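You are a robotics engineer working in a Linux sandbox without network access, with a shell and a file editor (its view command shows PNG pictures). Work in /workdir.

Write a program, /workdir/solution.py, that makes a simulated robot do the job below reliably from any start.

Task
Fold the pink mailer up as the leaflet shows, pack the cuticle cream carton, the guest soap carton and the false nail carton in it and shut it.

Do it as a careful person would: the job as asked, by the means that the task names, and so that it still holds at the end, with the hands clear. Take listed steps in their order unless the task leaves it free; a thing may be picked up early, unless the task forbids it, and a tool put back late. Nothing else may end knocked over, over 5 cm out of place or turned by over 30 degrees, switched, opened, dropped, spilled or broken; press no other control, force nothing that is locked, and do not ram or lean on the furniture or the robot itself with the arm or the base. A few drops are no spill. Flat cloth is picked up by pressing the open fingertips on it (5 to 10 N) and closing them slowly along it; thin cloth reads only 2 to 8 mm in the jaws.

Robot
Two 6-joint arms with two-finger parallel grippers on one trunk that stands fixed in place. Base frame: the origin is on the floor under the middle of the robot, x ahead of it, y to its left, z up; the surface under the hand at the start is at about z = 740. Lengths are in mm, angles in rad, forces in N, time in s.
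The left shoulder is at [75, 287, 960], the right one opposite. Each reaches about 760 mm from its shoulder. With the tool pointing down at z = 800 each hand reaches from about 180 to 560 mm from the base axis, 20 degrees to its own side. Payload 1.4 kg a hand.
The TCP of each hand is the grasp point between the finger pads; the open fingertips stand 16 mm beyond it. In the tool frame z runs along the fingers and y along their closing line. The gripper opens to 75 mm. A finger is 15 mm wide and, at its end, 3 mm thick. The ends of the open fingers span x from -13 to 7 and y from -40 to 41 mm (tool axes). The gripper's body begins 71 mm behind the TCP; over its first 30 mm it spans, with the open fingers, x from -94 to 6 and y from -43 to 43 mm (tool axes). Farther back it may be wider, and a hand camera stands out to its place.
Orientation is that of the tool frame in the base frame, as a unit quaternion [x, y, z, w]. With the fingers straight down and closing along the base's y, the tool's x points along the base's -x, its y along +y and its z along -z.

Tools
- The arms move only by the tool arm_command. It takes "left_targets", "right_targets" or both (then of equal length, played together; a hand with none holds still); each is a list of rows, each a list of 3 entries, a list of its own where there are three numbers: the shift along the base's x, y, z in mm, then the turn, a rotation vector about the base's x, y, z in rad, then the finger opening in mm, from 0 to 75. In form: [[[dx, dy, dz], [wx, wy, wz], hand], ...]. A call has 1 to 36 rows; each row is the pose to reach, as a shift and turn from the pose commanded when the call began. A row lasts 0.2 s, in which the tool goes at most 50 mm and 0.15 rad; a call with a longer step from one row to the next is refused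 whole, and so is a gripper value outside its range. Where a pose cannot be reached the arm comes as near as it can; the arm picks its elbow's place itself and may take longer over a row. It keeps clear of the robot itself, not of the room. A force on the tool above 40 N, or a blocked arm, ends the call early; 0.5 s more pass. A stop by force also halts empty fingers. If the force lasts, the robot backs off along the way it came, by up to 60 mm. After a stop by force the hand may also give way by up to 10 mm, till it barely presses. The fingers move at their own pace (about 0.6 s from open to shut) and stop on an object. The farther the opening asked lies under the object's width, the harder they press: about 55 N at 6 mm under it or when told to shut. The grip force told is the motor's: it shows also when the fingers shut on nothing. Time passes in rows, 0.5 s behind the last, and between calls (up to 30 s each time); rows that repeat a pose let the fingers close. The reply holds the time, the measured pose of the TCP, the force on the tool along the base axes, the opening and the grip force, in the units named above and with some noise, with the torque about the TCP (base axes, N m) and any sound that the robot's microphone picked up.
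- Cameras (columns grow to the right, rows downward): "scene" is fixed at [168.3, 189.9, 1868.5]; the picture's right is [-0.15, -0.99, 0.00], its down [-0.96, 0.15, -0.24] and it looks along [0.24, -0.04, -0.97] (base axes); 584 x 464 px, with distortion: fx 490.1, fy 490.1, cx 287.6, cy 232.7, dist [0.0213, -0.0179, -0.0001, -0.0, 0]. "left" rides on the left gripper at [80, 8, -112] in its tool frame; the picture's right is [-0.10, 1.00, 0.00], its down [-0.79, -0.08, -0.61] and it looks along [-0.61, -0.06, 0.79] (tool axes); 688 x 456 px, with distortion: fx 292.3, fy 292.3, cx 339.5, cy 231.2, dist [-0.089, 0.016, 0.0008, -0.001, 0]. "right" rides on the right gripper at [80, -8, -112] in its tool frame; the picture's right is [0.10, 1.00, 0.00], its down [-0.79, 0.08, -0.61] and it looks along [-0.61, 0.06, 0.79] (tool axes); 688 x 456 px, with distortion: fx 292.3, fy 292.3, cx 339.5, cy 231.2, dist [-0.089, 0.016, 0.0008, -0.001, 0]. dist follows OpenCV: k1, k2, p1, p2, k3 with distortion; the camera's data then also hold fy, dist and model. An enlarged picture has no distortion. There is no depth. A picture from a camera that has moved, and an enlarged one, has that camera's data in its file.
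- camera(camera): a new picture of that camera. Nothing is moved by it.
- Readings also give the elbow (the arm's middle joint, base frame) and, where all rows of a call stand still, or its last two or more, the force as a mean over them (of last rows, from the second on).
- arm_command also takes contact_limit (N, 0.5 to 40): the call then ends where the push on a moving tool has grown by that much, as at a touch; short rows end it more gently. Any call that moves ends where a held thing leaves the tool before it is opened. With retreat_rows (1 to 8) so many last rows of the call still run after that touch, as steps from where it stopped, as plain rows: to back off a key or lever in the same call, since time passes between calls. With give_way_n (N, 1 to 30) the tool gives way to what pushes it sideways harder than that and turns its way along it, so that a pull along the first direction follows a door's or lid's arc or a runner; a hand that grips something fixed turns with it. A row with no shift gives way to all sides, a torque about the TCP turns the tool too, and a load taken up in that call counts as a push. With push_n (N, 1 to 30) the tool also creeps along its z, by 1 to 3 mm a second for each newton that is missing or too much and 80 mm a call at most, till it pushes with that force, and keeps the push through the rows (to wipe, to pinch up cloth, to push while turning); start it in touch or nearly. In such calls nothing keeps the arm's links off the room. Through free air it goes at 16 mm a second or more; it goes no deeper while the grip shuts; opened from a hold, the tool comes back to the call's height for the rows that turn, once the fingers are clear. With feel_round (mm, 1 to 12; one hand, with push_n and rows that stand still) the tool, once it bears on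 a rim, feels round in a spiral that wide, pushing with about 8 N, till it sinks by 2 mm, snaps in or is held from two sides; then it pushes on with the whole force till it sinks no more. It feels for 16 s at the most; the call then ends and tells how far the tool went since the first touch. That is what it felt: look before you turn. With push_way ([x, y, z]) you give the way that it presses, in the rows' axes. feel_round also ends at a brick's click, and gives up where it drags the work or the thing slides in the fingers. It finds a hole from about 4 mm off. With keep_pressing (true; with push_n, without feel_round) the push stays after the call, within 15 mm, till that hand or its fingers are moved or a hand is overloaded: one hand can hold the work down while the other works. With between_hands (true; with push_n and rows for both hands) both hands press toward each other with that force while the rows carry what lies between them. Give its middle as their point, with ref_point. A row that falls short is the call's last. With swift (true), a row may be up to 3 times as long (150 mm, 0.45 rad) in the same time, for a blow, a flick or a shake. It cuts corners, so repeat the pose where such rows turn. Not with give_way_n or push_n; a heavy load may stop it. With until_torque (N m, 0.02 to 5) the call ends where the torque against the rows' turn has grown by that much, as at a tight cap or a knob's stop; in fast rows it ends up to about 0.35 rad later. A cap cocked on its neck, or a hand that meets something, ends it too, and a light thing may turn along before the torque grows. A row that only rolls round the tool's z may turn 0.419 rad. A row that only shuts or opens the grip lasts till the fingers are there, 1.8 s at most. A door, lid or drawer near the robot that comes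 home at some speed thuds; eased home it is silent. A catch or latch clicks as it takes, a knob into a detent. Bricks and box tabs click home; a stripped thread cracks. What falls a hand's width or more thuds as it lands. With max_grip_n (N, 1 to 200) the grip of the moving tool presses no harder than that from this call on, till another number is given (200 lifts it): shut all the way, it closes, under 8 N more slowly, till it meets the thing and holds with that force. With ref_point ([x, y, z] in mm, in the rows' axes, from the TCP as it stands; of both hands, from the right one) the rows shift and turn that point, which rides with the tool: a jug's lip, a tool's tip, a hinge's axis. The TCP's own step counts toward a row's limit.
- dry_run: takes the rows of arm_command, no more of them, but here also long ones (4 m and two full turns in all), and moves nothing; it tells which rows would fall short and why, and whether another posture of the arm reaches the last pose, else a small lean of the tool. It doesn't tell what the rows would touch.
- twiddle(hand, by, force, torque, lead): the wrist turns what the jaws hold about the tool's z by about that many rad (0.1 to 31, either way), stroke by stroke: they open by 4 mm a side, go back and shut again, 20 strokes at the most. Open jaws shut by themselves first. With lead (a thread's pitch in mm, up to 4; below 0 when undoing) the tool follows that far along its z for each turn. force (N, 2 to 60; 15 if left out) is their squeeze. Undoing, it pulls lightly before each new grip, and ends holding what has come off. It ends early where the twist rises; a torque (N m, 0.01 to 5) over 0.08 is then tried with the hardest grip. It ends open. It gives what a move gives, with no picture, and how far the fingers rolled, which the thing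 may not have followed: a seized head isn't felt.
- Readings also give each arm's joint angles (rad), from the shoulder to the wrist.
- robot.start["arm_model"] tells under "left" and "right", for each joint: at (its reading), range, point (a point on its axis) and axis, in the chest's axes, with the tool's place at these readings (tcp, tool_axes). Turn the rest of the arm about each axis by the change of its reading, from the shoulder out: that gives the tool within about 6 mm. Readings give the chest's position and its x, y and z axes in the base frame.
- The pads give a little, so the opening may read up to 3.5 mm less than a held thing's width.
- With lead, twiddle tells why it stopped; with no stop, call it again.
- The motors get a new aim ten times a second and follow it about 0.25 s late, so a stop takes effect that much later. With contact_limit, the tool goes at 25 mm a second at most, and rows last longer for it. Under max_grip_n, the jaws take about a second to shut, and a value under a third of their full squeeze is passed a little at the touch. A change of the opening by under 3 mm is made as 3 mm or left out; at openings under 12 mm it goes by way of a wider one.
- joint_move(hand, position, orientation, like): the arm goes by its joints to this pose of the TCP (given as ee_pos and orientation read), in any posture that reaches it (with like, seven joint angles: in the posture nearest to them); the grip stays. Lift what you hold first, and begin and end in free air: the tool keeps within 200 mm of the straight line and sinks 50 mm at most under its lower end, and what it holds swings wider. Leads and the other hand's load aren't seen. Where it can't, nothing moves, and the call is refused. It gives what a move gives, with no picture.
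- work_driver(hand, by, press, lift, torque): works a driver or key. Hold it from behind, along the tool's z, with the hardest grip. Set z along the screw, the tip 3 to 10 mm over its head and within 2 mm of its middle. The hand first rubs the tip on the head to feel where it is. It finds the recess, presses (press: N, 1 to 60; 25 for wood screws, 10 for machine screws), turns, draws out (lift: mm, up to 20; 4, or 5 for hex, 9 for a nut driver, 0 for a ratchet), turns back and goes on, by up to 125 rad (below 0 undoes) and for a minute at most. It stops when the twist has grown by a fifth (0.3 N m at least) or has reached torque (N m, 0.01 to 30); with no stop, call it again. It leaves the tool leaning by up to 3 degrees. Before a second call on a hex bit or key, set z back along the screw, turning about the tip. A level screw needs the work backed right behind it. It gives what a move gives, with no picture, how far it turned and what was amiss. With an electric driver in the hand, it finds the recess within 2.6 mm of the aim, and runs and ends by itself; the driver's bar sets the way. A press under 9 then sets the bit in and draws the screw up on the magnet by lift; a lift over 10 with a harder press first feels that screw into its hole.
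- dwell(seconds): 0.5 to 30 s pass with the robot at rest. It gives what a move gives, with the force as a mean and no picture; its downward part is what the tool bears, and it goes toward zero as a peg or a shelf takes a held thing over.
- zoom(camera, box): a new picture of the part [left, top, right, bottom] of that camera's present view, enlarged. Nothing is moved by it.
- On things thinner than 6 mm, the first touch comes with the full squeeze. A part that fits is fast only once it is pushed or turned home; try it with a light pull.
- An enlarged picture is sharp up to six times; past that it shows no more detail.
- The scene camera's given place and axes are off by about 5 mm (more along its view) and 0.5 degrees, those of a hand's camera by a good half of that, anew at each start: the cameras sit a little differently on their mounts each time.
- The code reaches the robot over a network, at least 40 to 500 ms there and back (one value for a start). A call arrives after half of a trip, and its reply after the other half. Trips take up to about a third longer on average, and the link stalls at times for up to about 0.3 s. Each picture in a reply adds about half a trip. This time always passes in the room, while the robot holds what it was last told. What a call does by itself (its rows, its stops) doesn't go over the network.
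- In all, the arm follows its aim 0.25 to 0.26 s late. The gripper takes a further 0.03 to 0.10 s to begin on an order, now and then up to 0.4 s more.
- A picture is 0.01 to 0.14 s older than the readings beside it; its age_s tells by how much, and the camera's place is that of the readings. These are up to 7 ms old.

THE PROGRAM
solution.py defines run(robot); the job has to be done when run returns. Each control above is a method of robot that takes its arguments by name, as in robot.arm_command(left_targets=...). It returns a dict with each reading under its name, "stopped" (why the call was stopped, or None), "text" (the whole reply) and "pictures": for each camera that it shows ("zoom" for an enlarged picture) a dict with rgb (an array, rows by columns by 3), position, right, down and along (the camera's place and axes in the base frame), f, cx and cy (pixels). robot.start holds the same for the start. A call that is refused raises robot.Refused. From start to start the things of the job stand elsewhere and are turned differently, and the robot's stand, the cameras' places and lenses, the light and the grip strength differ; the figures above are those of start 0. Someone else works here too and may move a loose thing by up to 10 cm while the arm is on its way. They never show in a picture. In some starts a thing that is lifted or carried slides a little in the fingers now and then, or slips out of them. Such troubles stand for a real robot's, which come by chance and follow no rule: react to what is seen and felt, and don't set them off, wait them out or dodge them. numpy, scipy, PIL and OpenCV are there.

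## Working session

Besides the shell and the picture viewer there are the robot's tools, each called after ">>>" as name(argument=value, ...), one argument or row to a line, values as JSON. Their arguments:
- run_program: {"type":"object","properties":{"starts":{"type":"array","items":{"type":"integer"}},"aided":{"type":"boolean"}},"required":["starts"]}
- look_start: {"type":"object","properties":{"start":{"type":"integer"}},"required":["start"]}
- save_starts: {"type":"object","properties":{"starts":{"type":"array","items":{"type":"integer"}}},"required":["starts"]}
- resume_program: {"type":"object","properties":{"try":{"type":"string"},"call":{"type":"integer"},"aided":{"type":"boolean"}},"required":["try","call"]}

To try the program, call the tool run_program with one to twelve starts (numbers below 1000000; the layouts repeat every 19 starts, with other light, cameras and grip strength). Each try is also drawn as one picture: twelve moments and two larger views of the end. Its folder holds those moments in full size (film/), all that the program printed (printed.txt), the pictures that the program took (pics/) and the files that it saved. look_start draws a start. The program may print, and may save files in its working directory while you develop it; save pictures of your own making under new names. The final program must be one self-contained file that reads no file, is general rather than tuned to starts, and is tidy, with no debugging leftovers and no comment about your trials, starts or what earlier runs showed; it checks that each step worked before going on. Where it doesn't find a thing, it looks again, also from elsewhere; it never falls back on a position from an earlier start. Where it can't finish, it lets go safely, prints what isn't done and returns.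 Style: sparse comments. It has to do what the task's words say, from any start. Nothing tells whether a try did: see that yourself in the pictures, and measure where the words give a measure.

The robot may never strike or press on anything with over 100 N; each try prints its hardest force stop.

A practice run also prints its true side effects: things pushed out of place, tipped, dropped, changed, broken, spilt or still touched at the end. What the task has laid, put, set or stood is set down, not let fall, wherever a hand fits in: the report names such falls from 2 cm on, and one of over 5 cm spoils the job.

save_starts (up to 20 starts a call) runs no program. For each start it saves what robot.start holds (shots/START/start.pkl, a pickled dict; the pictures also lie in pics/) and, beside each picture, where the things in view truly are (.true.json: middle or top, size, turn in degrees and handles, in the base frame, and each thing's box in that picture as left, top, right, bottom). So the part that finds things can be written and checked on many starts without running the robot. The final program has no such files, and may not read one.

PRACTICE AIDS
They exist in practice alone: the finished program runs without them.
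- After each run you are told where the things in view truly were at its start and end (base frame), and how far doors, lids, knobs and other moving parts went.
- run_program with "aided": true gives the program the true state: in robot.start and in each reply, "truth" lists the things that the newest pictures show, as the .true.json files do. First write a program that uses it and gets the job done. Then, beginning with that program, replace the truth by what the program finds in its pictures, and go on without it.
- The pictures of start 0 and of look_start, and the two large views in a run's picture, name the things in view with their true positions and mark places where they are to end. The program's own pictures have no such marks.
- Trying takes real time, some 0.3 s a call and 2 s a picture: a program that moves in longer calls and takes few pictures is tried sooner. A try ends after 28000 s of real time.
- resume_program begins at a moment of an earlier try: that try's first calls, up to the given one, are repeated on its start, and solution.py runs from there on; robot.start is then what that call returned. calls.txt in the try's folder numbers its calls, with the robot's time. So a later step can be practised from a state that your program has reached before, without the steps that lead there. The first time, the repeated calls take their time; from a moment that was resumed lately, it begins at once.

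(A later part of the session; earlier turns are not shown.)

```bash
cd /workdir && ls dev runs | head -150
```

```text
dev:
c0_base.py
c1_arm.py
c2_blank.py
c3_world.py
common.py
dbg.py
e1.py
e10.py
e11.py
e12.py
e13.py
e14.py
e15.py
e16.py
e17.py
e18.py
e19.py
e2.py
e20.py
e21.py
e22.py
e23.py
e24.py
e25.py
e26.py
e27.py
e3.py
e4.py
e5.py
e6.py
e7.py
e8.py
e9.py
harness.py
lg.sh
lib0.py
mk.sh
model.py
mont.py
ops.py
pv.sh
replay.py

runs:
002_start0
003_start0
004_start0
005_start0
006_start0
007_start0
008_start0
009_start0
010_start0
010_start16
011_start0
012_start0
013_start0
014_start0
015_start0
016_start0
017_start0
018_start0
019_start0
020_start0
021_start0
022_start0
023_start0
024_start0
025_start0
026_start0
027_start0
028_start0
029_start0
030_start0
031_start0
032_start0
033_start0
034_start0
035_start0
036_start0
037_start0
038_start0
039_start0
040_start0
041_start0
042_start0
043_start0
044_start0
045_start0
046_start0
047_start0
048_start0
049_start0
050_start0
051_start0
052_start0
053_start0
054_start0
055_start0
056_start0
057_start0
058_start0
059_start0
060_start0
061_start0
062_start0
063_start0
064_start0
065_start0
066_start0
067_start0
068_start0
069_start0
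070_start0
071_start0
072_start0
073_start0
```

```bash
cd /workdir && cat dev/c0_base.py dev/c1_arm.py
```

```text
import re

import cv2
import numpy as np
from scipy.spatial.transform import Rotation as Rot

TABLE = 740.0
BOARD = 2.8
UP = np.array([0.0, 0.0, 1.0])
DOWN = np.diag([-1.0, 1.0, -1.0])


class Failed(Exception):
    """A step that could not be done."""


def vec(*values):
    return np.array(values, float)


def rv(rotvec):
    return Rot.from_rotvec(rotvec).as_matrix()


def rz(degrees):
    return rv([0, 0, np.radians(degrees)])


def log(R):
    return Rot.from_matrix(R).as_rotvec()


def heading(degrees):
    return rz(degrees)[:, 0]


def bearing(v):
    return np.degrees(np.arctan2(v[1], v[0]))


def wrap(degrees):
    return (degrees + 180) % 360 - 180


def hand(facing=0.0, ahead=0.0, left=0.0):
    """A hand whose camera is opposite to `facing`, its fingertips swung ahead and to the left."""
    return rz(facing) @ rv([0, -np.radians(ahead), 0]) @ rv([np.radians(left), 0, 0]) @ DOWN


class Chain:
    """An arm's kinematics in closed form: a swivel, three pitch joints, a wrist swing and a roll."""

    def __init__(self, model, chest):
        joints = [0, 1, 3, 4, 5, 6]
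        at, limits, point, axis = (np.array(model[k], float)[joints] for k in ('at', 'range', 'point', 'axis'))
        point, tcp = point + chest, np.add(model['tcp'], chest)
        R = Rot.from_matrix(np.transpose(model['tool_axes'])).as_matrix()
        self.foot = point[0] * (1, 1, 0)
        swivel = bearing(axis[1]) - 90
        radial = heading(swivel)
        wrist = point[5] + axis[5] * ((point[4] - point[5]) @ axis[5])
        self.tool = (tcp - wrist) @ R
        wrist_angles = Rot.from_matrix(rz(-swivel) @ R @ DOWN).as_euler('YXZ')
        plane = [(p - self.foot) @ radial - 1j * p[2] for p in (*point[1:4], wrist)]
        self.shoulder, self.links = plane[0], np.diff(plane)
        self.links[2] *= np.exp(-1j * wrist_angles[0])
        self.bend = np.angle(self.links[1] / self.links[0])
        self.zero = vec(np.radians(swivel), 0, 0, *wrist_angles)
        sign = np.sign([axis[0, 2], 1, 1, 1, axis[4] @ radial, -axis[5] @ R[:, 2]])
        self.limits = np.sort(self.zero[:, None] + sign[:, None] * (limits - at[:, None]), axis=1)
        self.limits[2] = 0.3 - self.bend, 2.98 - at[2]

    def fk(self, q):
        """Tool position and rotation, and a point on and the direction of each joint axis."""
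        pitch = np.cumsum(q[1:4])
        plane = self.shoulder + np.cumsum([0, *(self.links * np.exp(1j * pitch))])
        swivel = rz(np.degrees(q[0]))
        points = self.foot + np.outer(plane.real, swivel[:, 0]) - np.outer(plane.imag, UP)
        R = swivel @ Rot.from_euler('YXZ', [pitch[2], q[4], q[5]]).as_matrix() @ DOWN
        swing = swivel[:, 0] * np.cos(pitch[2]) - UP * np.sin(pitch[2])
        axes = np.array([UP, *[swivel[:, 1]] * 3, swing, -R[:, 2]])
        return points[3] + R @ self.tool, R, np.array([self.foot, *points, points[3]]), axes

    def ik(self, p, R):
        wrist = p - R @ self.tool - self.foot
        swivel = bearing(wrist)
        pitch, swing, roll = Rot.from_matrix(rz(-swivel) @ R @ DOWN).as_euler('YXZ')
        span = np.hypot(*wrist[:2]) - 1j * wrist[2] - self.shoulder - self.links[2] * np.exp(1j * pitch)
        a, b = abs(self.links[:2])
        elbow = np.arccos(np.clip((abs(span) ** 2 - a * a - b * b) / (2 * a * b), -1, 1)) - self.bend
        upper = np.angle(span / (self.links[0] + self.links[1] * np.exp(1j * elbow)))
        return vec(np.radians(swivel), upper, elbow, pitch - upper - elbow, swing, roll)

    def slack(self, q):
        return min((q - self.limits[:, 0]).min(), (self.limits[:, 1] - q).min())


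class Pose:
    """Where a fingertip is to be: finger 0 is the middle, +1 and -1 the pads on either side."""

    def __init__(self, tip, R, grip=0.0, finger=0, force=(0, 0, 0), squeeze=0.0):
        self.tip, self.R, self.grip, self.finger = np.array(tip, float), R, grip, finger
        self.force, self.squeeze = np.array(force, float), squeeze

    @property
    def offset(self):
        return vec(0, self.finger * self.grip / 2, 18)

    @property
    def tcp(self):
        return self.tip - self.R @ self.offset

    def resting(self):
        """Raised so that the fingertip's lowest corner is at the height given for the tip."""
        sides = [self.finger * 3, 0] if self.finger else [-3 - self.grip / 2, 3 + self.grip / 2]
        return self.but(-UP * min(self.R[2] @ (x, y, 0) for x in (-4, 6) for y in sides))

    def but(self, shift=(0, 0, 0), **changes):
        return Pose(**{**vars(self), 'tip': self.tip + shift, **changes})

    def toward(self, other, share):
        def mix(a, b):
            return a + (b - a) * share
        return Pose(mix(self.tip, other.tip), rv(log(other.R @ self.R.T) * share) @ self.R,
                    mix(self.grip, other.grip), mix(self.finger, other.finger), mix(self.force, other.force),
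                    other.squeeze)


class Arm:
    """One arm with the errors of its readings: joint zeros, sag, the base's place and the camera's."""

    GIVE = 1e-3 / vec(330, 330, 330, 17, 11.5, 11.5)
    FLEX = 1e-3 / 1100
    FRICTION = np.radians([0.12, 0.15, 0.15, 0.33, 0.33, 0.4])
    PLAY = np.radians(0.08)
    SPREAD = np.r_[np.radians([1, 1, 1, 2.5, 1.5, 2.5]), [1e-5] * 2, np.radians([0.8] * 3), [8] * 3,
                   np.radians([0.4] * 3), [2.5] * 3]

    def __init__(self, name, start):
        self.name = name
        self.chain = Chain(start['arm_model'][name], vec(*start['chest position']).round(-1))
        self.error = np.zeros(len(self.SPREAD))
        self.lead = np.zeros(6)
        self.read(start)
        self.let_rest()
        self.goal = self.now(Pose(UP, DOWN, self.opening))

    def read(self, reply):
        self.p = vec(*reply[self.name + '_ee_pos'])
        self.R = Rot.from_quat(reply[self.name + '_orientation']).as_matrix()
        self.opening = reply[self.name + '_opening']
        self.felt = vec(*reply[self.name + '_contact_force'])
        self.q = self.chain.ik(self.p, self.R)

    def let_rest(self):
        """With nothing touched, the reading tells what the motors were last told."""
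        self.told = self.chain.fk(self.q + self.lead)[:2]

    def levers(self, q):
        p, _, points, _ = self.chain.fk(q)
        return (p - points[1:3]) @ heading(np.degrees(q[0])) - 300

    def true(self, q):
        q = q + self.error[:6] + self.PLAY * -self.lead / self.FRICTION
        q[1:3] += self.error[6:8] * self.levers(q)
        p, R = self.chain.fk(q)[:2]
        base, pivot = rv(self.error[8:11]), self.chain.foot + UP * 900
        return base @ (p - pivot) + pivot + self.error[11:14], base @ R

    def twists(self, eye, eye_axes):
        """How each error turns and shifts the hand's camera."""
        _, _, points, axes = self.chain.fk(self.q)
        turn = np.r_[axes, axes[1:3] * self.levers(self.q)[:, None], np.eye(3), np.zeros((3, 3)),
                     eye_axes.T, np.zeros((3, 3))]
        about = np.r_[points, points[1:3], [self.chain.foot + UP * 900] * 6, [eye] * 6]
        shift = np.cross(about, turn)
        shift[11:14], shift[17:20] = np.eye(3), eye_axes.T
        return np.c_[turn, shift]

    def eye(self, p, R):
        """The true place of the camera that is read at p, R."""
        tcp, tool = self.true(self.q)
        fix = tool @ self.R.T
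        return tcp + fix @ (p - self.p + R @ self.error[17:20]), fix @ R @ rv(self.error[14:17])

    def now(self, like=None):
        """The true present pose, told by the same fingertip as the goal."""
        like = like or self.goal
        p, R = self.true(self.q - self.FLEX * self.torque(self.q, like))
        return like.but(tip=p + R @ like.offset, R=R, force=(0, 0, 0))

    def torque(self, q, pose):
        p, R, points, axes = self.chain.fk(q)
        return np.cross(axes, p + R @ pose.offset - points) @ pose.force

    def joints(self, pose):
        p, R = pose.tcp, pose.R
        for _ in range(3):
            q = self.chain.ik(p, R)
            true_p, true_R = self.true(q)
            p, R = p + pose.tcp - true_p, pose.R @ true_R.T @ R
        return self.chain.ik(p, R)

    def reaches(self, *poses, slack=0.03):
        return all(self.chain.slack(self.joints(pose)) > slack for pose in poses)

    def leaned(self, pose):
        """The pose with the fingers swung outward as far as it takes to reach it."""
        axis = np.cross(heading(bearing(pose.tip - self.chain.foot)), UP)
        for lean in range(0, 65, 4):
            tried = pose.but(R=rv(axis * np.radians(lean)) @ pose.R)
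            if self.reaches(tried, slack=0.06):
                return tried
        return pose

    def rows(self, poses):
        """Rows that lead the soft joints through the poses, ahead by their friction and the force."""
        out = []
        (p0, R0), before = self.told, self.joints(self.goal)
        for pose in poses:
            q = self.joints(pose)
            self.lead = np.clip(self.lead + 3 * (q - before), -self.FRICTION, self.FRICTION)
            before = q
            p, R = self.told = self.chain.fk(q + self.lead + (self.GIVE + self.FLEX) * self.torque(q, pose))[:2]
            out.append([(p - p0).tolist(), log(R @ R0.T).tolist(), float(np.clip(pose.grip - pose.squeeze, 0, 75))])
        self.goal = poses[-1]
        return out


class Arms:
    """Both arms, moved in true coordinates."""

    def __init__(self, robot):
        self.robot = robot
        self.left, self.right = Arm('left', robot.start), Arm('right', robot.start)

    def call(self, control, **arguments):
        reply = self.reply = getattr(self.robot, control)(**arguments)
        if 'left_ee_pos' in reply:
            self.left.read(reply)
            self.right.read(reply)
        return reply

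    def move(self, paths, speed=35.0, **options):
        """Plays {arm: poses}, speed in mm a row; False if the robot cut it short."""
        steps = {}
        for arm, path in paths.items():
            steps[arm], at = [], arm.goal
            for pose in path:
                n = int(np.ceil(max(np.linalg.norm(pose.tcp - at.tcp) / speed,
                                    np.linalg.norm(log(pose.R @ at.R.T)) / min(0.11, 0.015 * speed),
                                    np.linalg.norm(pose.force - at.force) / 3, 0.5)))
                steps[arm] += [at.toward(pose, (i + 1) / n) for i in range(n)]
                at = pose
            if not arm.reaches(*steps[arm], slack=0):
                raise Failed(f'the {arm.name} hand cannot reach {pose.tip.round()}')
        count = max(map(len, steps.values()))
        first = 0
        while first < count:
            rows = range(first, min(count, first + 36))
            targets = {arm.name + '_targets': arm.rows([poses[min(i, len(poses) - 1)] for i in rows])
                       for arm, poses in steps.items()}
            reply = self.call('arm_command', **targets, **options)
            stop, first = reply['stopped'] or '', rows[-1] + 1
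            if stop or 'out of reach' in reply['text']:
                print('CUT', stop, [l for l in reply['text'].split('\n') if 'reach' in l])
                for arm in steps:
                    arm.told, arm.goal = (arm.p, arm.R), arm.now()
                if 'left the tool' not in stop:
                    return False
                first = min(rows[0] + int(re.search(r'row (\d+)', stop)[1]), count - 1)
        return True

    def track(self, arm, path, speed, every=2, limit=14, **options):
        """Follows the poses, making up on the way for what the soft joints lose sideways."""
        extra = np.zeros(3)
        for i in range(0, len(path), every):
            part = path[i:i + every]
            if not self.move({arm: [pose.but(extra) for pose in part]}, speed, **options):
                return False
            extra += 0.7 * (part[-1].tip - arm.now().tip) * (1, 1, 0)
            extra *= limit / max(limit, np.linalg.norm(extra))
        return True

    def swing(self, goals):
        """Takes the hands to their goals by turning each joint evenly."""
        paths = {}
        for arm, goal in goals.items():
            a, b = arm.joints(arm.goal), arm.joints(goal)
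            between = np.linspace(a, b, int(abs(b - a).max() / 0.09) + 2)[1:-1]
            paths[arm] = [goal.but(tip=p + R @ goal.offset, R=R) for p, R in map(arm.true, between)] + [goal]
        return self.move(paths, 45)

    def settle(self, arm, within=1.0):
        """Brings a hand that touches nothing onto its goal."""
        for _ in range(3):
            self.move({arm: [arm.goal] * 2})
            if not within < np.linalg.norm(arm.now().tip - arm.goal.tip) < 15:
                break
            arm.told = arm.chain.fk(arm.chain.ik(*arm.told) - 0.7 * (arm.joints(arm.goal) - arm.q))[:2]

    def press(self, arm, pose, newtons=7):
        """Sets the fingertips down where the pose says and presses; gives the height they found."""
        self.move({arm: [pose.but(UP * 10)]})
        self.settle(arm)
        self.move({arm: [pose.but(UP * 2), pose.but(force=-UP * 7)]}, 6)
        for _ in range(4):
            sink = arm.now().tip[2] - arm.goal.tip[2] if arm.felt[2] > 5 else -2.5
            if abs(sink) < 1.2:
                break
            self.move({arm: [arm.goal.but(UP * sink)]})
        if newtons != 7:
            self.move({arm: [arm.goal.but(force=-UP * newtons)]})
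        return arm.now().tip[2] - pose.tip[2]

    def land(self, arm, pose, newtons):
        """Sets the fingertips down where the pose says and presses; gives the height they found."""
        self.move({arm: [pose.but(UP * 8)]})
        self.settle(arm)
        free = arm.felt[2]
        self.move({arm: [pose.but(UP * 2), pose]}, 3)
        for _ in range(8):
            if arm.felt[2] > max(free, 0) + 5:
                break
            self.move({arm: [arm.goal.but(-UP * 1.5)]})
        else:
            raise Failed(f'the {arm.name} hand finds nothing to press on')
        tip = arm.now(pose.but(force=-UP * arm.felt[2])).tip
        self.move({arm: [pose.but(tip=tip, force=-UP * newtons)]})
        return tip[2] - pose.tip[2]

    def release(self, arm, shift):
        at = arm.now()
        self.move({arm: [at, arm.leaned(at.but(shift))]}, 20)

    def insist(self, arm, way):
        """Pushes on along a way until the fingertip has got as far as its goal."""
        target = arm.goal.tip
        for _ in range(4):
            short = (target - arm.now().tip) @ way
            if short < 0.7 or (arm.goal.tip - target) @ way > 20:
                break
            self.move({arm: [arm.goal.but(way * min(short, 8))]})
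        return short
```

```bash
cd /workdir && cat dev/ops.py dev/e27.py
```

```text
class Arc:
    """The circle that a panel's edge follows about a level hinge."""
    def __init__(self, w, hinge, out, radius, moment):
        self.pivot, self.out, self.radius, self.moment = w.point(*hinge, BOARD / 2), w.along(*out), radius, moment
    def way(self, angle):
        return self.out * np.cos(np.radians(angle)) + UP * np.sin(np.radians(angle))
    def at(self, angle):
        return self.pivot + self.radius * self.way(angle)
    def push(self, angle, share, inward=0.0):
        return self.way(angle + 90) * self.moment / self.radius * np.clip(share, 0, 1) - self.way(angle) * inward
    def hand(self, side, lean, roll=0):
        """Closing along the arc's plane, finger `side` outermost, the tips swung inward by lean."""
        return rv(np.cross(UP, self.out) * np.radians(lean)) @ hand(bearing(self.out) - 90 * side, roll)
def rest(top): return max(0, 0.55 * (top - 10))
def hold(w, arm, x, y, R, newtons=16, grip=0):
    A = w.arms
    if arm.goal.force[2] < -1: letgo(w, arm, UP * 45)
    pose = Pose(w.point(x, y, BOARD), R, grip).resting()
    go(w, arm, pose.but(UP * 45)); h = A.land(arm, pose, newtons); show(w, 'hold %.1f' % h, arm)
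def letgo(w, arm, shift):
    w.arms.release(arm, shift); arm.let_rest(); arm.goal = arm.now()
def sweep(w, arm, arc, side, start, top, leans, grips, depth=20, end=None, name="s", roll=0, gap=6):
    A = w.arms
    def pose(a, share):
        lean = np.interp(a, *leans)
        tip = arc.at(a) - depth * arc.way(max(90 - lean, a)) - arc.way(a + 90) * BOARD / 2
        return Pose(tip, arc.hand(side, lean, roll), np.interp(a, *grips), side, arc.push(a, share, share * np.interp(a, (30, 70), (0.8, 0)) * arc.moment / arc.radius))
    p0 = pose(start, 0).but(arc.out * gap, force=(0, 0, 0))
    go(w, arm, arm.leaned(p0.but(UP * 50))); A.move({arm: [p0]}); A.settle(arm)
    A.move({arm: [pose(start, 0.5)] * 3}, 6); see(w, arm.name, name + '0')
    for k, (a0, a1) in enumerate(((start, (start + top) / 2), ((start + top) / 2, top))):
        A.move({arm: [pose(a, min(1, 0.5 + (a - start) / 40)) for a in np.linspace(a0, a1, 15)]}, 12)
        show(w, 'swept', arm); see(w, arm.name, name + str(k + 1))
    tell(w, name + '3')
    if end is False: return
    end = rest(top) - 8 if end is None else end
    A.move({arm: [pose(a, (a - end) / (top - end)) for a in np.linspace(top, end, 12)]}, 20)
    letgo(w, arm, arc.out * 6 + UP * (depth + 15)); tell(w, name + '4')
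def true(name): return TRUTH[{v: k for k, v in SHORT.items()}[name]]['now']
def peel(w, arm, arc, side, tops=(20, 36), inset=6, squeeze=10, roll=0):
    A = w.arms
    def pose(a, grip, squeeze=0):
        return Pose(base, rv(np.cross(arc.out, UP) * np.radians(a)) @ arc.hand(side, 3, roll), grip, -side, -UP * 15, squeeze).resting()
    base = arc.pivot - arc.out * inset + UP * BOARD / 2
    on = pose(0, 75).but(force=(0, 0, 0))
    go(w, arm, on.but(UP * 40)); print('land', A.land(arm, on, 15)); show(w, 'landed', arm)
    base = base + arm.goal.tip - on.tip
    push = dict(push_n=20, push_way=[0, 0, -1]); span = arc.radius + inset
    for top in tops:
        A.move({arm: [pose(0, span, 20)] * 7}, max_grip_n=squeeze, **push); show(w, 'shut', arm)
        A.move({arm: [pose(top, span, 20)]}, 6, **push); show(w, 'peeled', arm); see(w, arm.name, 'peel%d' % top)
        A.move({arm: [pose(top / 2, span, 20), pose(top / 3, 75), pose(top / 3, 75), pose(0, 75)]}, 8, **push)
    letgo(w, arm, UP * 40); see(w, arm.name)
def poke(w, arm, wall, s, hand_, lean=80, top=140, start=-14, high=12):
    A = w.arms
    ear = wall[0] + 'ear' + 'LR'[s < 0]; x = (51.5 + high) * (1 if wall == 'back' else -1)
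    def pose(e, share):
        r = np.interp(e, (0, 40, 120, 160), (37, 33, 33, 36))
        at = lambda z: w.on(ear, x, s * (85 + r), z, **{wall: lean - np.interp(e, (100, 160), (0, 4)), ear: e})
        tip = at(-6.5); short = 108 - s * (tip - w.point(0, 0)) @ w.along(0, 1)
        if e < 0 < short: tip = tip + w.along(0, s * short)
        return arm.leaned(Pose(tip, hand_(e), 0, 0, (at(1) - at(0)) * 2.6 * share))
    p0 = pose(start, 0).but(w.along(np.sign(x) * 16, 0)); out = w.along(0, s * 40, 0)
    go(w, arm, arm.leaned(p0.but(out * 1.2 + UP * 30))); A.move({arm: [arm.leaned(p0.but(out * 0.8)), arm.leaned(p0.but(out * 0.4)), p0]}, 15); show(w, 'arrived', arm); A.settle(arm); show(w, 'settled', arm); see(w, arm.name, ear + '0')
    A.track(arm, [pose(e, np.clip((e - start - 14) / 14, 0, 1)) for e in [*np.linspace(start, top, 22), top, top]], 8); show(w, ear, arm); see(w, arm.name, f'{ear}1')
    A.move({arm: [pose(e, np.clip((e - 90) / 80, 0, 1)) for e in np.linspace(top, 70, 8)] + [arm.leaned(pose(70, 0).but(out * 1.5))]}, 10); tell(w, ear + 'z', 150)
def sync(w, name=None):
    f = zoomat(w, w.point(30, 0, 40), 230, name); print('   SYNC', angles(f))
    m = TRUTH['pink mailer']; w.place[:] = *m['centre'][:2], m['yaw'] + 90
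    for n in f:
        if n in SHORT: w.angles[BLANK.index[SHORT[n]]] = TRUTH[n]['now']
def way(a): return vec(np.cos(np.radians(a)), np.sin(np.radians(a)))
def fold(outer, top, inner, r): return vec(88.3, BOARD / 2) + 63.1 * way(outer) + 6.6 * way(outer + top) + r * way(outer + top + inner)
def side_pose(w, s, at, lean, grip, finger, f=(0, 0), x=-18, ahead=22):
    R = rv(w.along(-s, 0) * np.radians(lean)) @ w.hand(0, ahead + 0.6 * max(0, lean - 28))
    return Pose(w.point(x, s * at[0], at[1]), R, grip, finger * s, w.along(0, s * f[0], f[1]))
def raise_side(w, arm, s, start):
    A = w.arms
    def pose(outer, top, inner, push, chord=0):
        a = outer + top + inner; lean = np.interp(a, (10, 80, 150), (32, 22, 30)); along = max(90 - lean, a)
        tip = fold(outer, top, inner, 60.4) - np.interp(a, (20, 90), (7, 13)) * way(along) - way(a + 90) * BOARD / 2
        return side_pose(w, s, tip, lean, np.interp(a, (30, 70, 120), (50, 28, 16)), 1, push * way(a + 90) - chord * way(outer + 4))
    on = pose(0, 0, start, 0); on.tip[2] = TABLE; on = on.resting().but(w.along(0, s * 10))
    go(w, arm, on.but(UP * 40)); h = A.land(arm, on, 4); print('land', h); low = arm.goal.tip[2] + 1
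    A.move({arm: [on.but(tip=(*on.tip[:2], low))]}); A.settle(arm)
    first = pose(0, 0, start, 0, 2.5); first.tip[2] = low; dz = UP * (low - on.tip[2] - 1)
    A.move({arm: [first] * 3}, 5); show(w, 'in', arm)
    A.move({arm: [pose(a, a / 12, start + a / 12, min(1.3, a / 12), np.interp(a, (15, 45), (2.5, 0))).but(dz) for a in np.linspace(2, 88, 16)]}, 9); show(w, 'raised', arm); see(w, arm.name, 'p1')
    A.move({arm: [pose(90, t, 20 + t / 6, 2.7) for t in np.linspace(10, 60, 7)]}, 7); show(w, 'over', arm); see(w, arm.name, 'p2')
    A.move({arm: [pose(*(vec(90, 60, 30, 2.7) + k * vec(-52, -38, -18, -2.7))) for k in np.linspace(0, 1, 10)]}, 12)
    letgo(w, arm, w.along(0, s * 25, 20)); see(w, arm.name, 'p3')
def roll(w, arm, s, start):
    A = w.arms
    def pose(outer, top, inner, lean, f, r=28, gap=1.5, grip=None):
        p = fold(outer, top, inner, r) - way(outer + top + inner + 90) * BOARD / 2
        grip = grip or (88.3 + BOARD / 2 + gap - p[0]) / np.cos(np.radians(lean))
        return side_pose(w, s, p, lean, grip, -1, f)
    o, t, i = start
    first = pose(o, t, i, 55, (0, 0), grip=45)
    go(w, arm, arm.leaned(first.but(w.along(0, s * 30, 30)))); A.move({arm: [first.but(w.along(0, s * 12))]}); A.settle(arm); see(w, arm.name, 'r0')
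    parts = [[pose(a, t + 8 * k, i + 5 * k, 55, k * 2.4 * way(a + 105), grip=45) for a, k in zip(np.linspace(o, 88, 8), np.clip(np.arange(8) / 3, 0, 1))],
             [pose(90, 45, 23, 43, (-2.5, -3.5)), pose(90, 58, 27, 30, (-2.5, -4))],
             [pose(90, 72, 28, 22, (-2.5, -4)), pose(90, 88, 30, 12, (-2.5, -4))],
             [pose(90, 92, 45, 5, (-3, -3.5), 30), pose(90, 92, 60, 0, (-4, -3), 34)],
             [pose(90, 92, 70, 0, (-5, -2), 34), pose(90, 92, 80, 0, (-6, -2), 34)]]
    for k, part in enumerate(parts):
        ok = A.move({arm: part}, 6, max_grip_n=30); show(w, 'roll', arm); sound(A)
        if not ok: return
    see(w, arm.name, 'r5')
def seat(w, arm, s):
    A = w.arms
    mid = arm.goal.but(tip=w.point(-18, s * 85, 29), finger=0, force=(0, 0, -2), squeeze=0)
    A.move({arm: [mid.but(grip=0)] * 7}, max_grip_n=12); show(w, 'pinch', arm); sound(A); see(w, arm.name, 'r6')
    for k in (1, 2):
        A.move({arm: [mid.but(-UP * 5 * k, grip=0, force=(0, 0, -10))]}, 2); show(w, 'slid', arm); sound(A); see(w, arm.name, 'r7%d' % k)
    A.move({arm: [arm.goal.but(grip=40, force=(0, 0, 0))] * 5}); sound(A); see(w, arm.name, 'r8')
def nudge(w, arm, s):
    A = w.arms
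    p = Pose(w.point(-85, s * 50, 52), w.hand(90 * s, -15), 0)
    go(w, arm, arm.leaned(p.but(w.along(0, s * 100, 90)))); go(w, arm, arm.leaned(p.but(UP * 40))); A.move({arm: [p]}); A.settle(arm); A.track(arm, [p.but(w.along(d, 0), force=w.along(1, 0)) for d in (20, 26, 29, 29)], 6, 1, 10); see(w, arm.name, 'n0')
    A.move({arm: [p]}, 8); A.move({arm: [arm.leaned(p.but(w.along(0, s * 130, 90)))]})
    p = Pose(w.point(98, s * 108, 105), w.hand(0, 15, -s * 40), 0)
    go(w, arm, arm.leaned(p.but(w.along(0, s * 70, 40)))); A.move({arm: [arm.leaned(p)]}); see(w, arm.name, 'n1')
    A.track(arm, [arm.leaned(p.but(w.along(-d, 0))) for d in (20, 32, 40, 40)], 6, 1, 10); see(w, arm.name, 'n2')
    A.move({arm: [arm.leaned(p.but(w.along(-15, 0))), arm.leaned(p.but(w.along(-15, s * 70, 40)))]}, 8); tell(w, 'n3')
def sound(A):
    for l in A.reply['text'].split('\n'):
        if 'sound' in l.lower() or 'click' in l or 'heard' in l: print('SOUND', l)
def squash(w, L, arc, tops):
    A = w.arms
    def pose(a, n):
        tip = arc.at(a) - 11 * arc.way(a) - arc.way(a + 90) * BOARD / 2
        return Pose(tip, arc.hand(1, np.interp(a, (80, 140), (10, 20)), 0), 28, 1, arc.way(a + 90) * n)
    for a, n in tops:
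        ok = A.move({L: [pose(a, n)]}, 4); show(w, 'p', L); see(w, 'left')
        if not ok: break
    A.move({L: [pose(b, 5 * max(0, b - 85) / 75) for b in np.linspace(a, 80, 12)]}, 12)
    letgo(w, L, UP * 50 + w.along(-8, 0))
def squash_back(w, L, start, tops, y=15):
    A = w.arms; arc = Arc(w, (51.5, y), (1, 0), 52, 300); R = w.hand(90, -10)
    def pose(a, n):
        tip = arc.at(a) - arc.way(a + 90) * 4
        if a < 122:
            tip = arc.at(122) - arc.way(212) * 4; z = tip[2] - TABLE
            x = max(51.5 + (z + h) / np.tan(np.radians(a)) + half for h, half in ((0, 4), (89, 54), (160, 48)))
            tip = w.point(x, y, z)
        return Pose(tip, R, 0, 0, arc.way(a + 90) * n)
    p0 = pose(start - 4, 0)
    go(w, L, L.leaned(p0.but(w.along(-20, 170, 100)))); go(w, L, L.leaned(p0.but(w.along(0, 170, 0)))); A.move({L: [L.leaned(p0)]})
    A.move({L: [L.leaned(pose(a, np.interp(a, (start, 122), (0, 3)))) for a in np.linspace(start, 122, 10)]}, 12); show(w, 'up', L); see(w, 'left', 'c2')
    for a, n in tops:
        ok = A.move({L: [pose(a, n)]}, 4); show(w, 'p', L); see(w, 'left')
        if not ok: break
    tell(w, 'c3')
    A.move({L: [L.leaned(pose(b, 4 * max(0, b - 85) / 75)) for b in np.linspace(a, 78, 16)]}, 12)
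    A.move({L: [L.leaned(L.goal.but(w.along(10, 0, 50))), L.leaned(L.goal.but(w.along(10, 180, 50))), L.leaned(L.goal.but(w.along(-40, 180, 80)))]})
def peel_front(w, A, L, R):
    go(w, R, R.leaned(Pose(w.point(60, -200, 120), w.hand(80, 30), 0)))
    peel(w, L, Arc(w, (-51.5, -45), (-1, 0), 62.1, 350), 1)
def beta(w, A, L, R):
    hold(w, R, 97, -55, w.hand(100, 42, 0), 24)
    sweep(w, L, Arc(w, (51.5, -45), (-1, 0), 162, 380), 1, 6, 88, ((0, 60), (3, 10)), ((20, 50), (75, 14)), 11, 22, 'a')
    go(w, L, L.leaned(Pose(w.point(-60, 150, 180), w.hand(60), 75)))
    letgo(w, R, UP * 70)
    arc = Arc(w, (51.5, -60), (-1, 0), 55, 0)
    A.move({R: [Pose(arc.at(a), w.hand(90, 40), 0) for a in (70, 45, 30, 15, 8)]}, 12); letgo(w, R, UP * 40); sync(w)
def back1(w, A, L, R):
    hold(w, R, 0, -185, w.hand(90, 40, 0), 24, 75); sync(w)
    go(w, L, L.leaned(Pose(w.point(0, 60, 150), w.hand(60), 75)))
    sweep(w, L, Arc(w, (51.5, 100), (1, 0), 149, 280), -1, true('back'), 142, ((30, 90, 170), (0, 5, 5)), ((40, 80), (75, 30)), 20, None, 'b', gap=13)
    sync(w)
def back2(w, A, L, R):
    squash_back(w, L, true('back'), ((140, 8), (150, 14), (157, 18), (162, 20), (166, 20), (169, 20))); sync(w, 'c4')
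def front(w, A, L, R):
    go(w, L, L.leaned(Pose(w.point(-60, 150, 150), w.hand(0), 75)))
    go(w, L, L.leaned(Pose(w.point(-80, 0, 150), w.hand(0), 75)))
    sweep(w, L, Arc(w, (-51.5, -55), (-1, 0), 62.1, 300), 1, true('front'), 142, ((20, 90, 170), (3, 12, 20)), ((30, 70), (75, 28)), 11, False, 'd')
    sync(w); squash(w, L, Arc(w, (-51.5, -55), (-1, 0), 62.1, 300), ((150, 8), (156, 12), (161, 14), (165, 14), (168, 14))); sync(w, 'e')
def ears_left(w, A, L, R):
    go(w, L, L.leaned(Pose(w.point(-40, 220, 170), w.hand(90), 0)))
    letgo(w, R, UP * 30); A.move({R: [R.goal.but(grip=0)] * 3}); sync(w)
    go(w, R, Pose(w.point(-13, -185, 50), w.hand(90, 40)))
    hold(w, R, -15, -54, w.hand(90, 39, 0), 34); sync(w)
def ears2(w, A, L, R):
    A.move({R: [R.goal.but(R=w.hand(90, 39, 12))]}, 3); tell(w)
    poke(w, L, 'back', 1, lambda e: rz(np.interp(e, (60, 150), (0, 30))) @ rv(w.along(-1, 0) * np.radians(56)) @ w.hand(0, 23), 85, 164, -62, 20)
    A.move({R: [R.goal.but(R=w.hand(90, 39, -11))]}, 3); tell(w)
    poke(w, L, 'front', 1, lambda e: w.hand(90, -30, np.interp(e, (120, 165), (0, 13))), 87, 164, -57, 17)
    A.move({R: [R.goal.but(R=w.hand(90, 39, 0))]}, 3)
    A.move({L: [L.leaned(L.goal.but(w.along(0, 40, 60)))]}); sync(w)
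    if min(true('fearL'), true('bearL')) < 75: raise Failed('ears')
def upright(w, A, L, R):
    nudge(w, L, 1); sync(w)
def raise_left(w, A, L, R):
    peel(w, L, Arc(w, (-20, 153), (0, 1), 65.4, 200), 1, (22, 31), 4, 7, 22); sync(w, 'z')
def roll_left(w, A, L, R):
    raise_side(w, L, 1, 9); sync(w)
def lock2(w, A, L, R):
    roll(w, L, 1, (42, 29, 13))
def seat_left(w, A, L, R):
    seat(w, L, 1)
STAGES = prepare, peel_front, beta, back1, back2, front, ears_left, ears2, upright, raise_left, roll_left, lock2, seat_left
STATE = dict(ears2=dict(front=88,back=88), ears_left=dict(front=92, back=91, fearL=-41, fearR=-41, bearL=-41, bearR=-41), raise_left=dict(front=88, back=88, fearL=78, bearL=78))
TOUCH = dict(ears2='fearL bearL', ears_left='floor fearL bearL innerR outerR topR', raise_left='outerL topL innerL', lock_left='outerL topL innerL fearL bearL', roll_left='outerL topL innerL fearL bearL')
```

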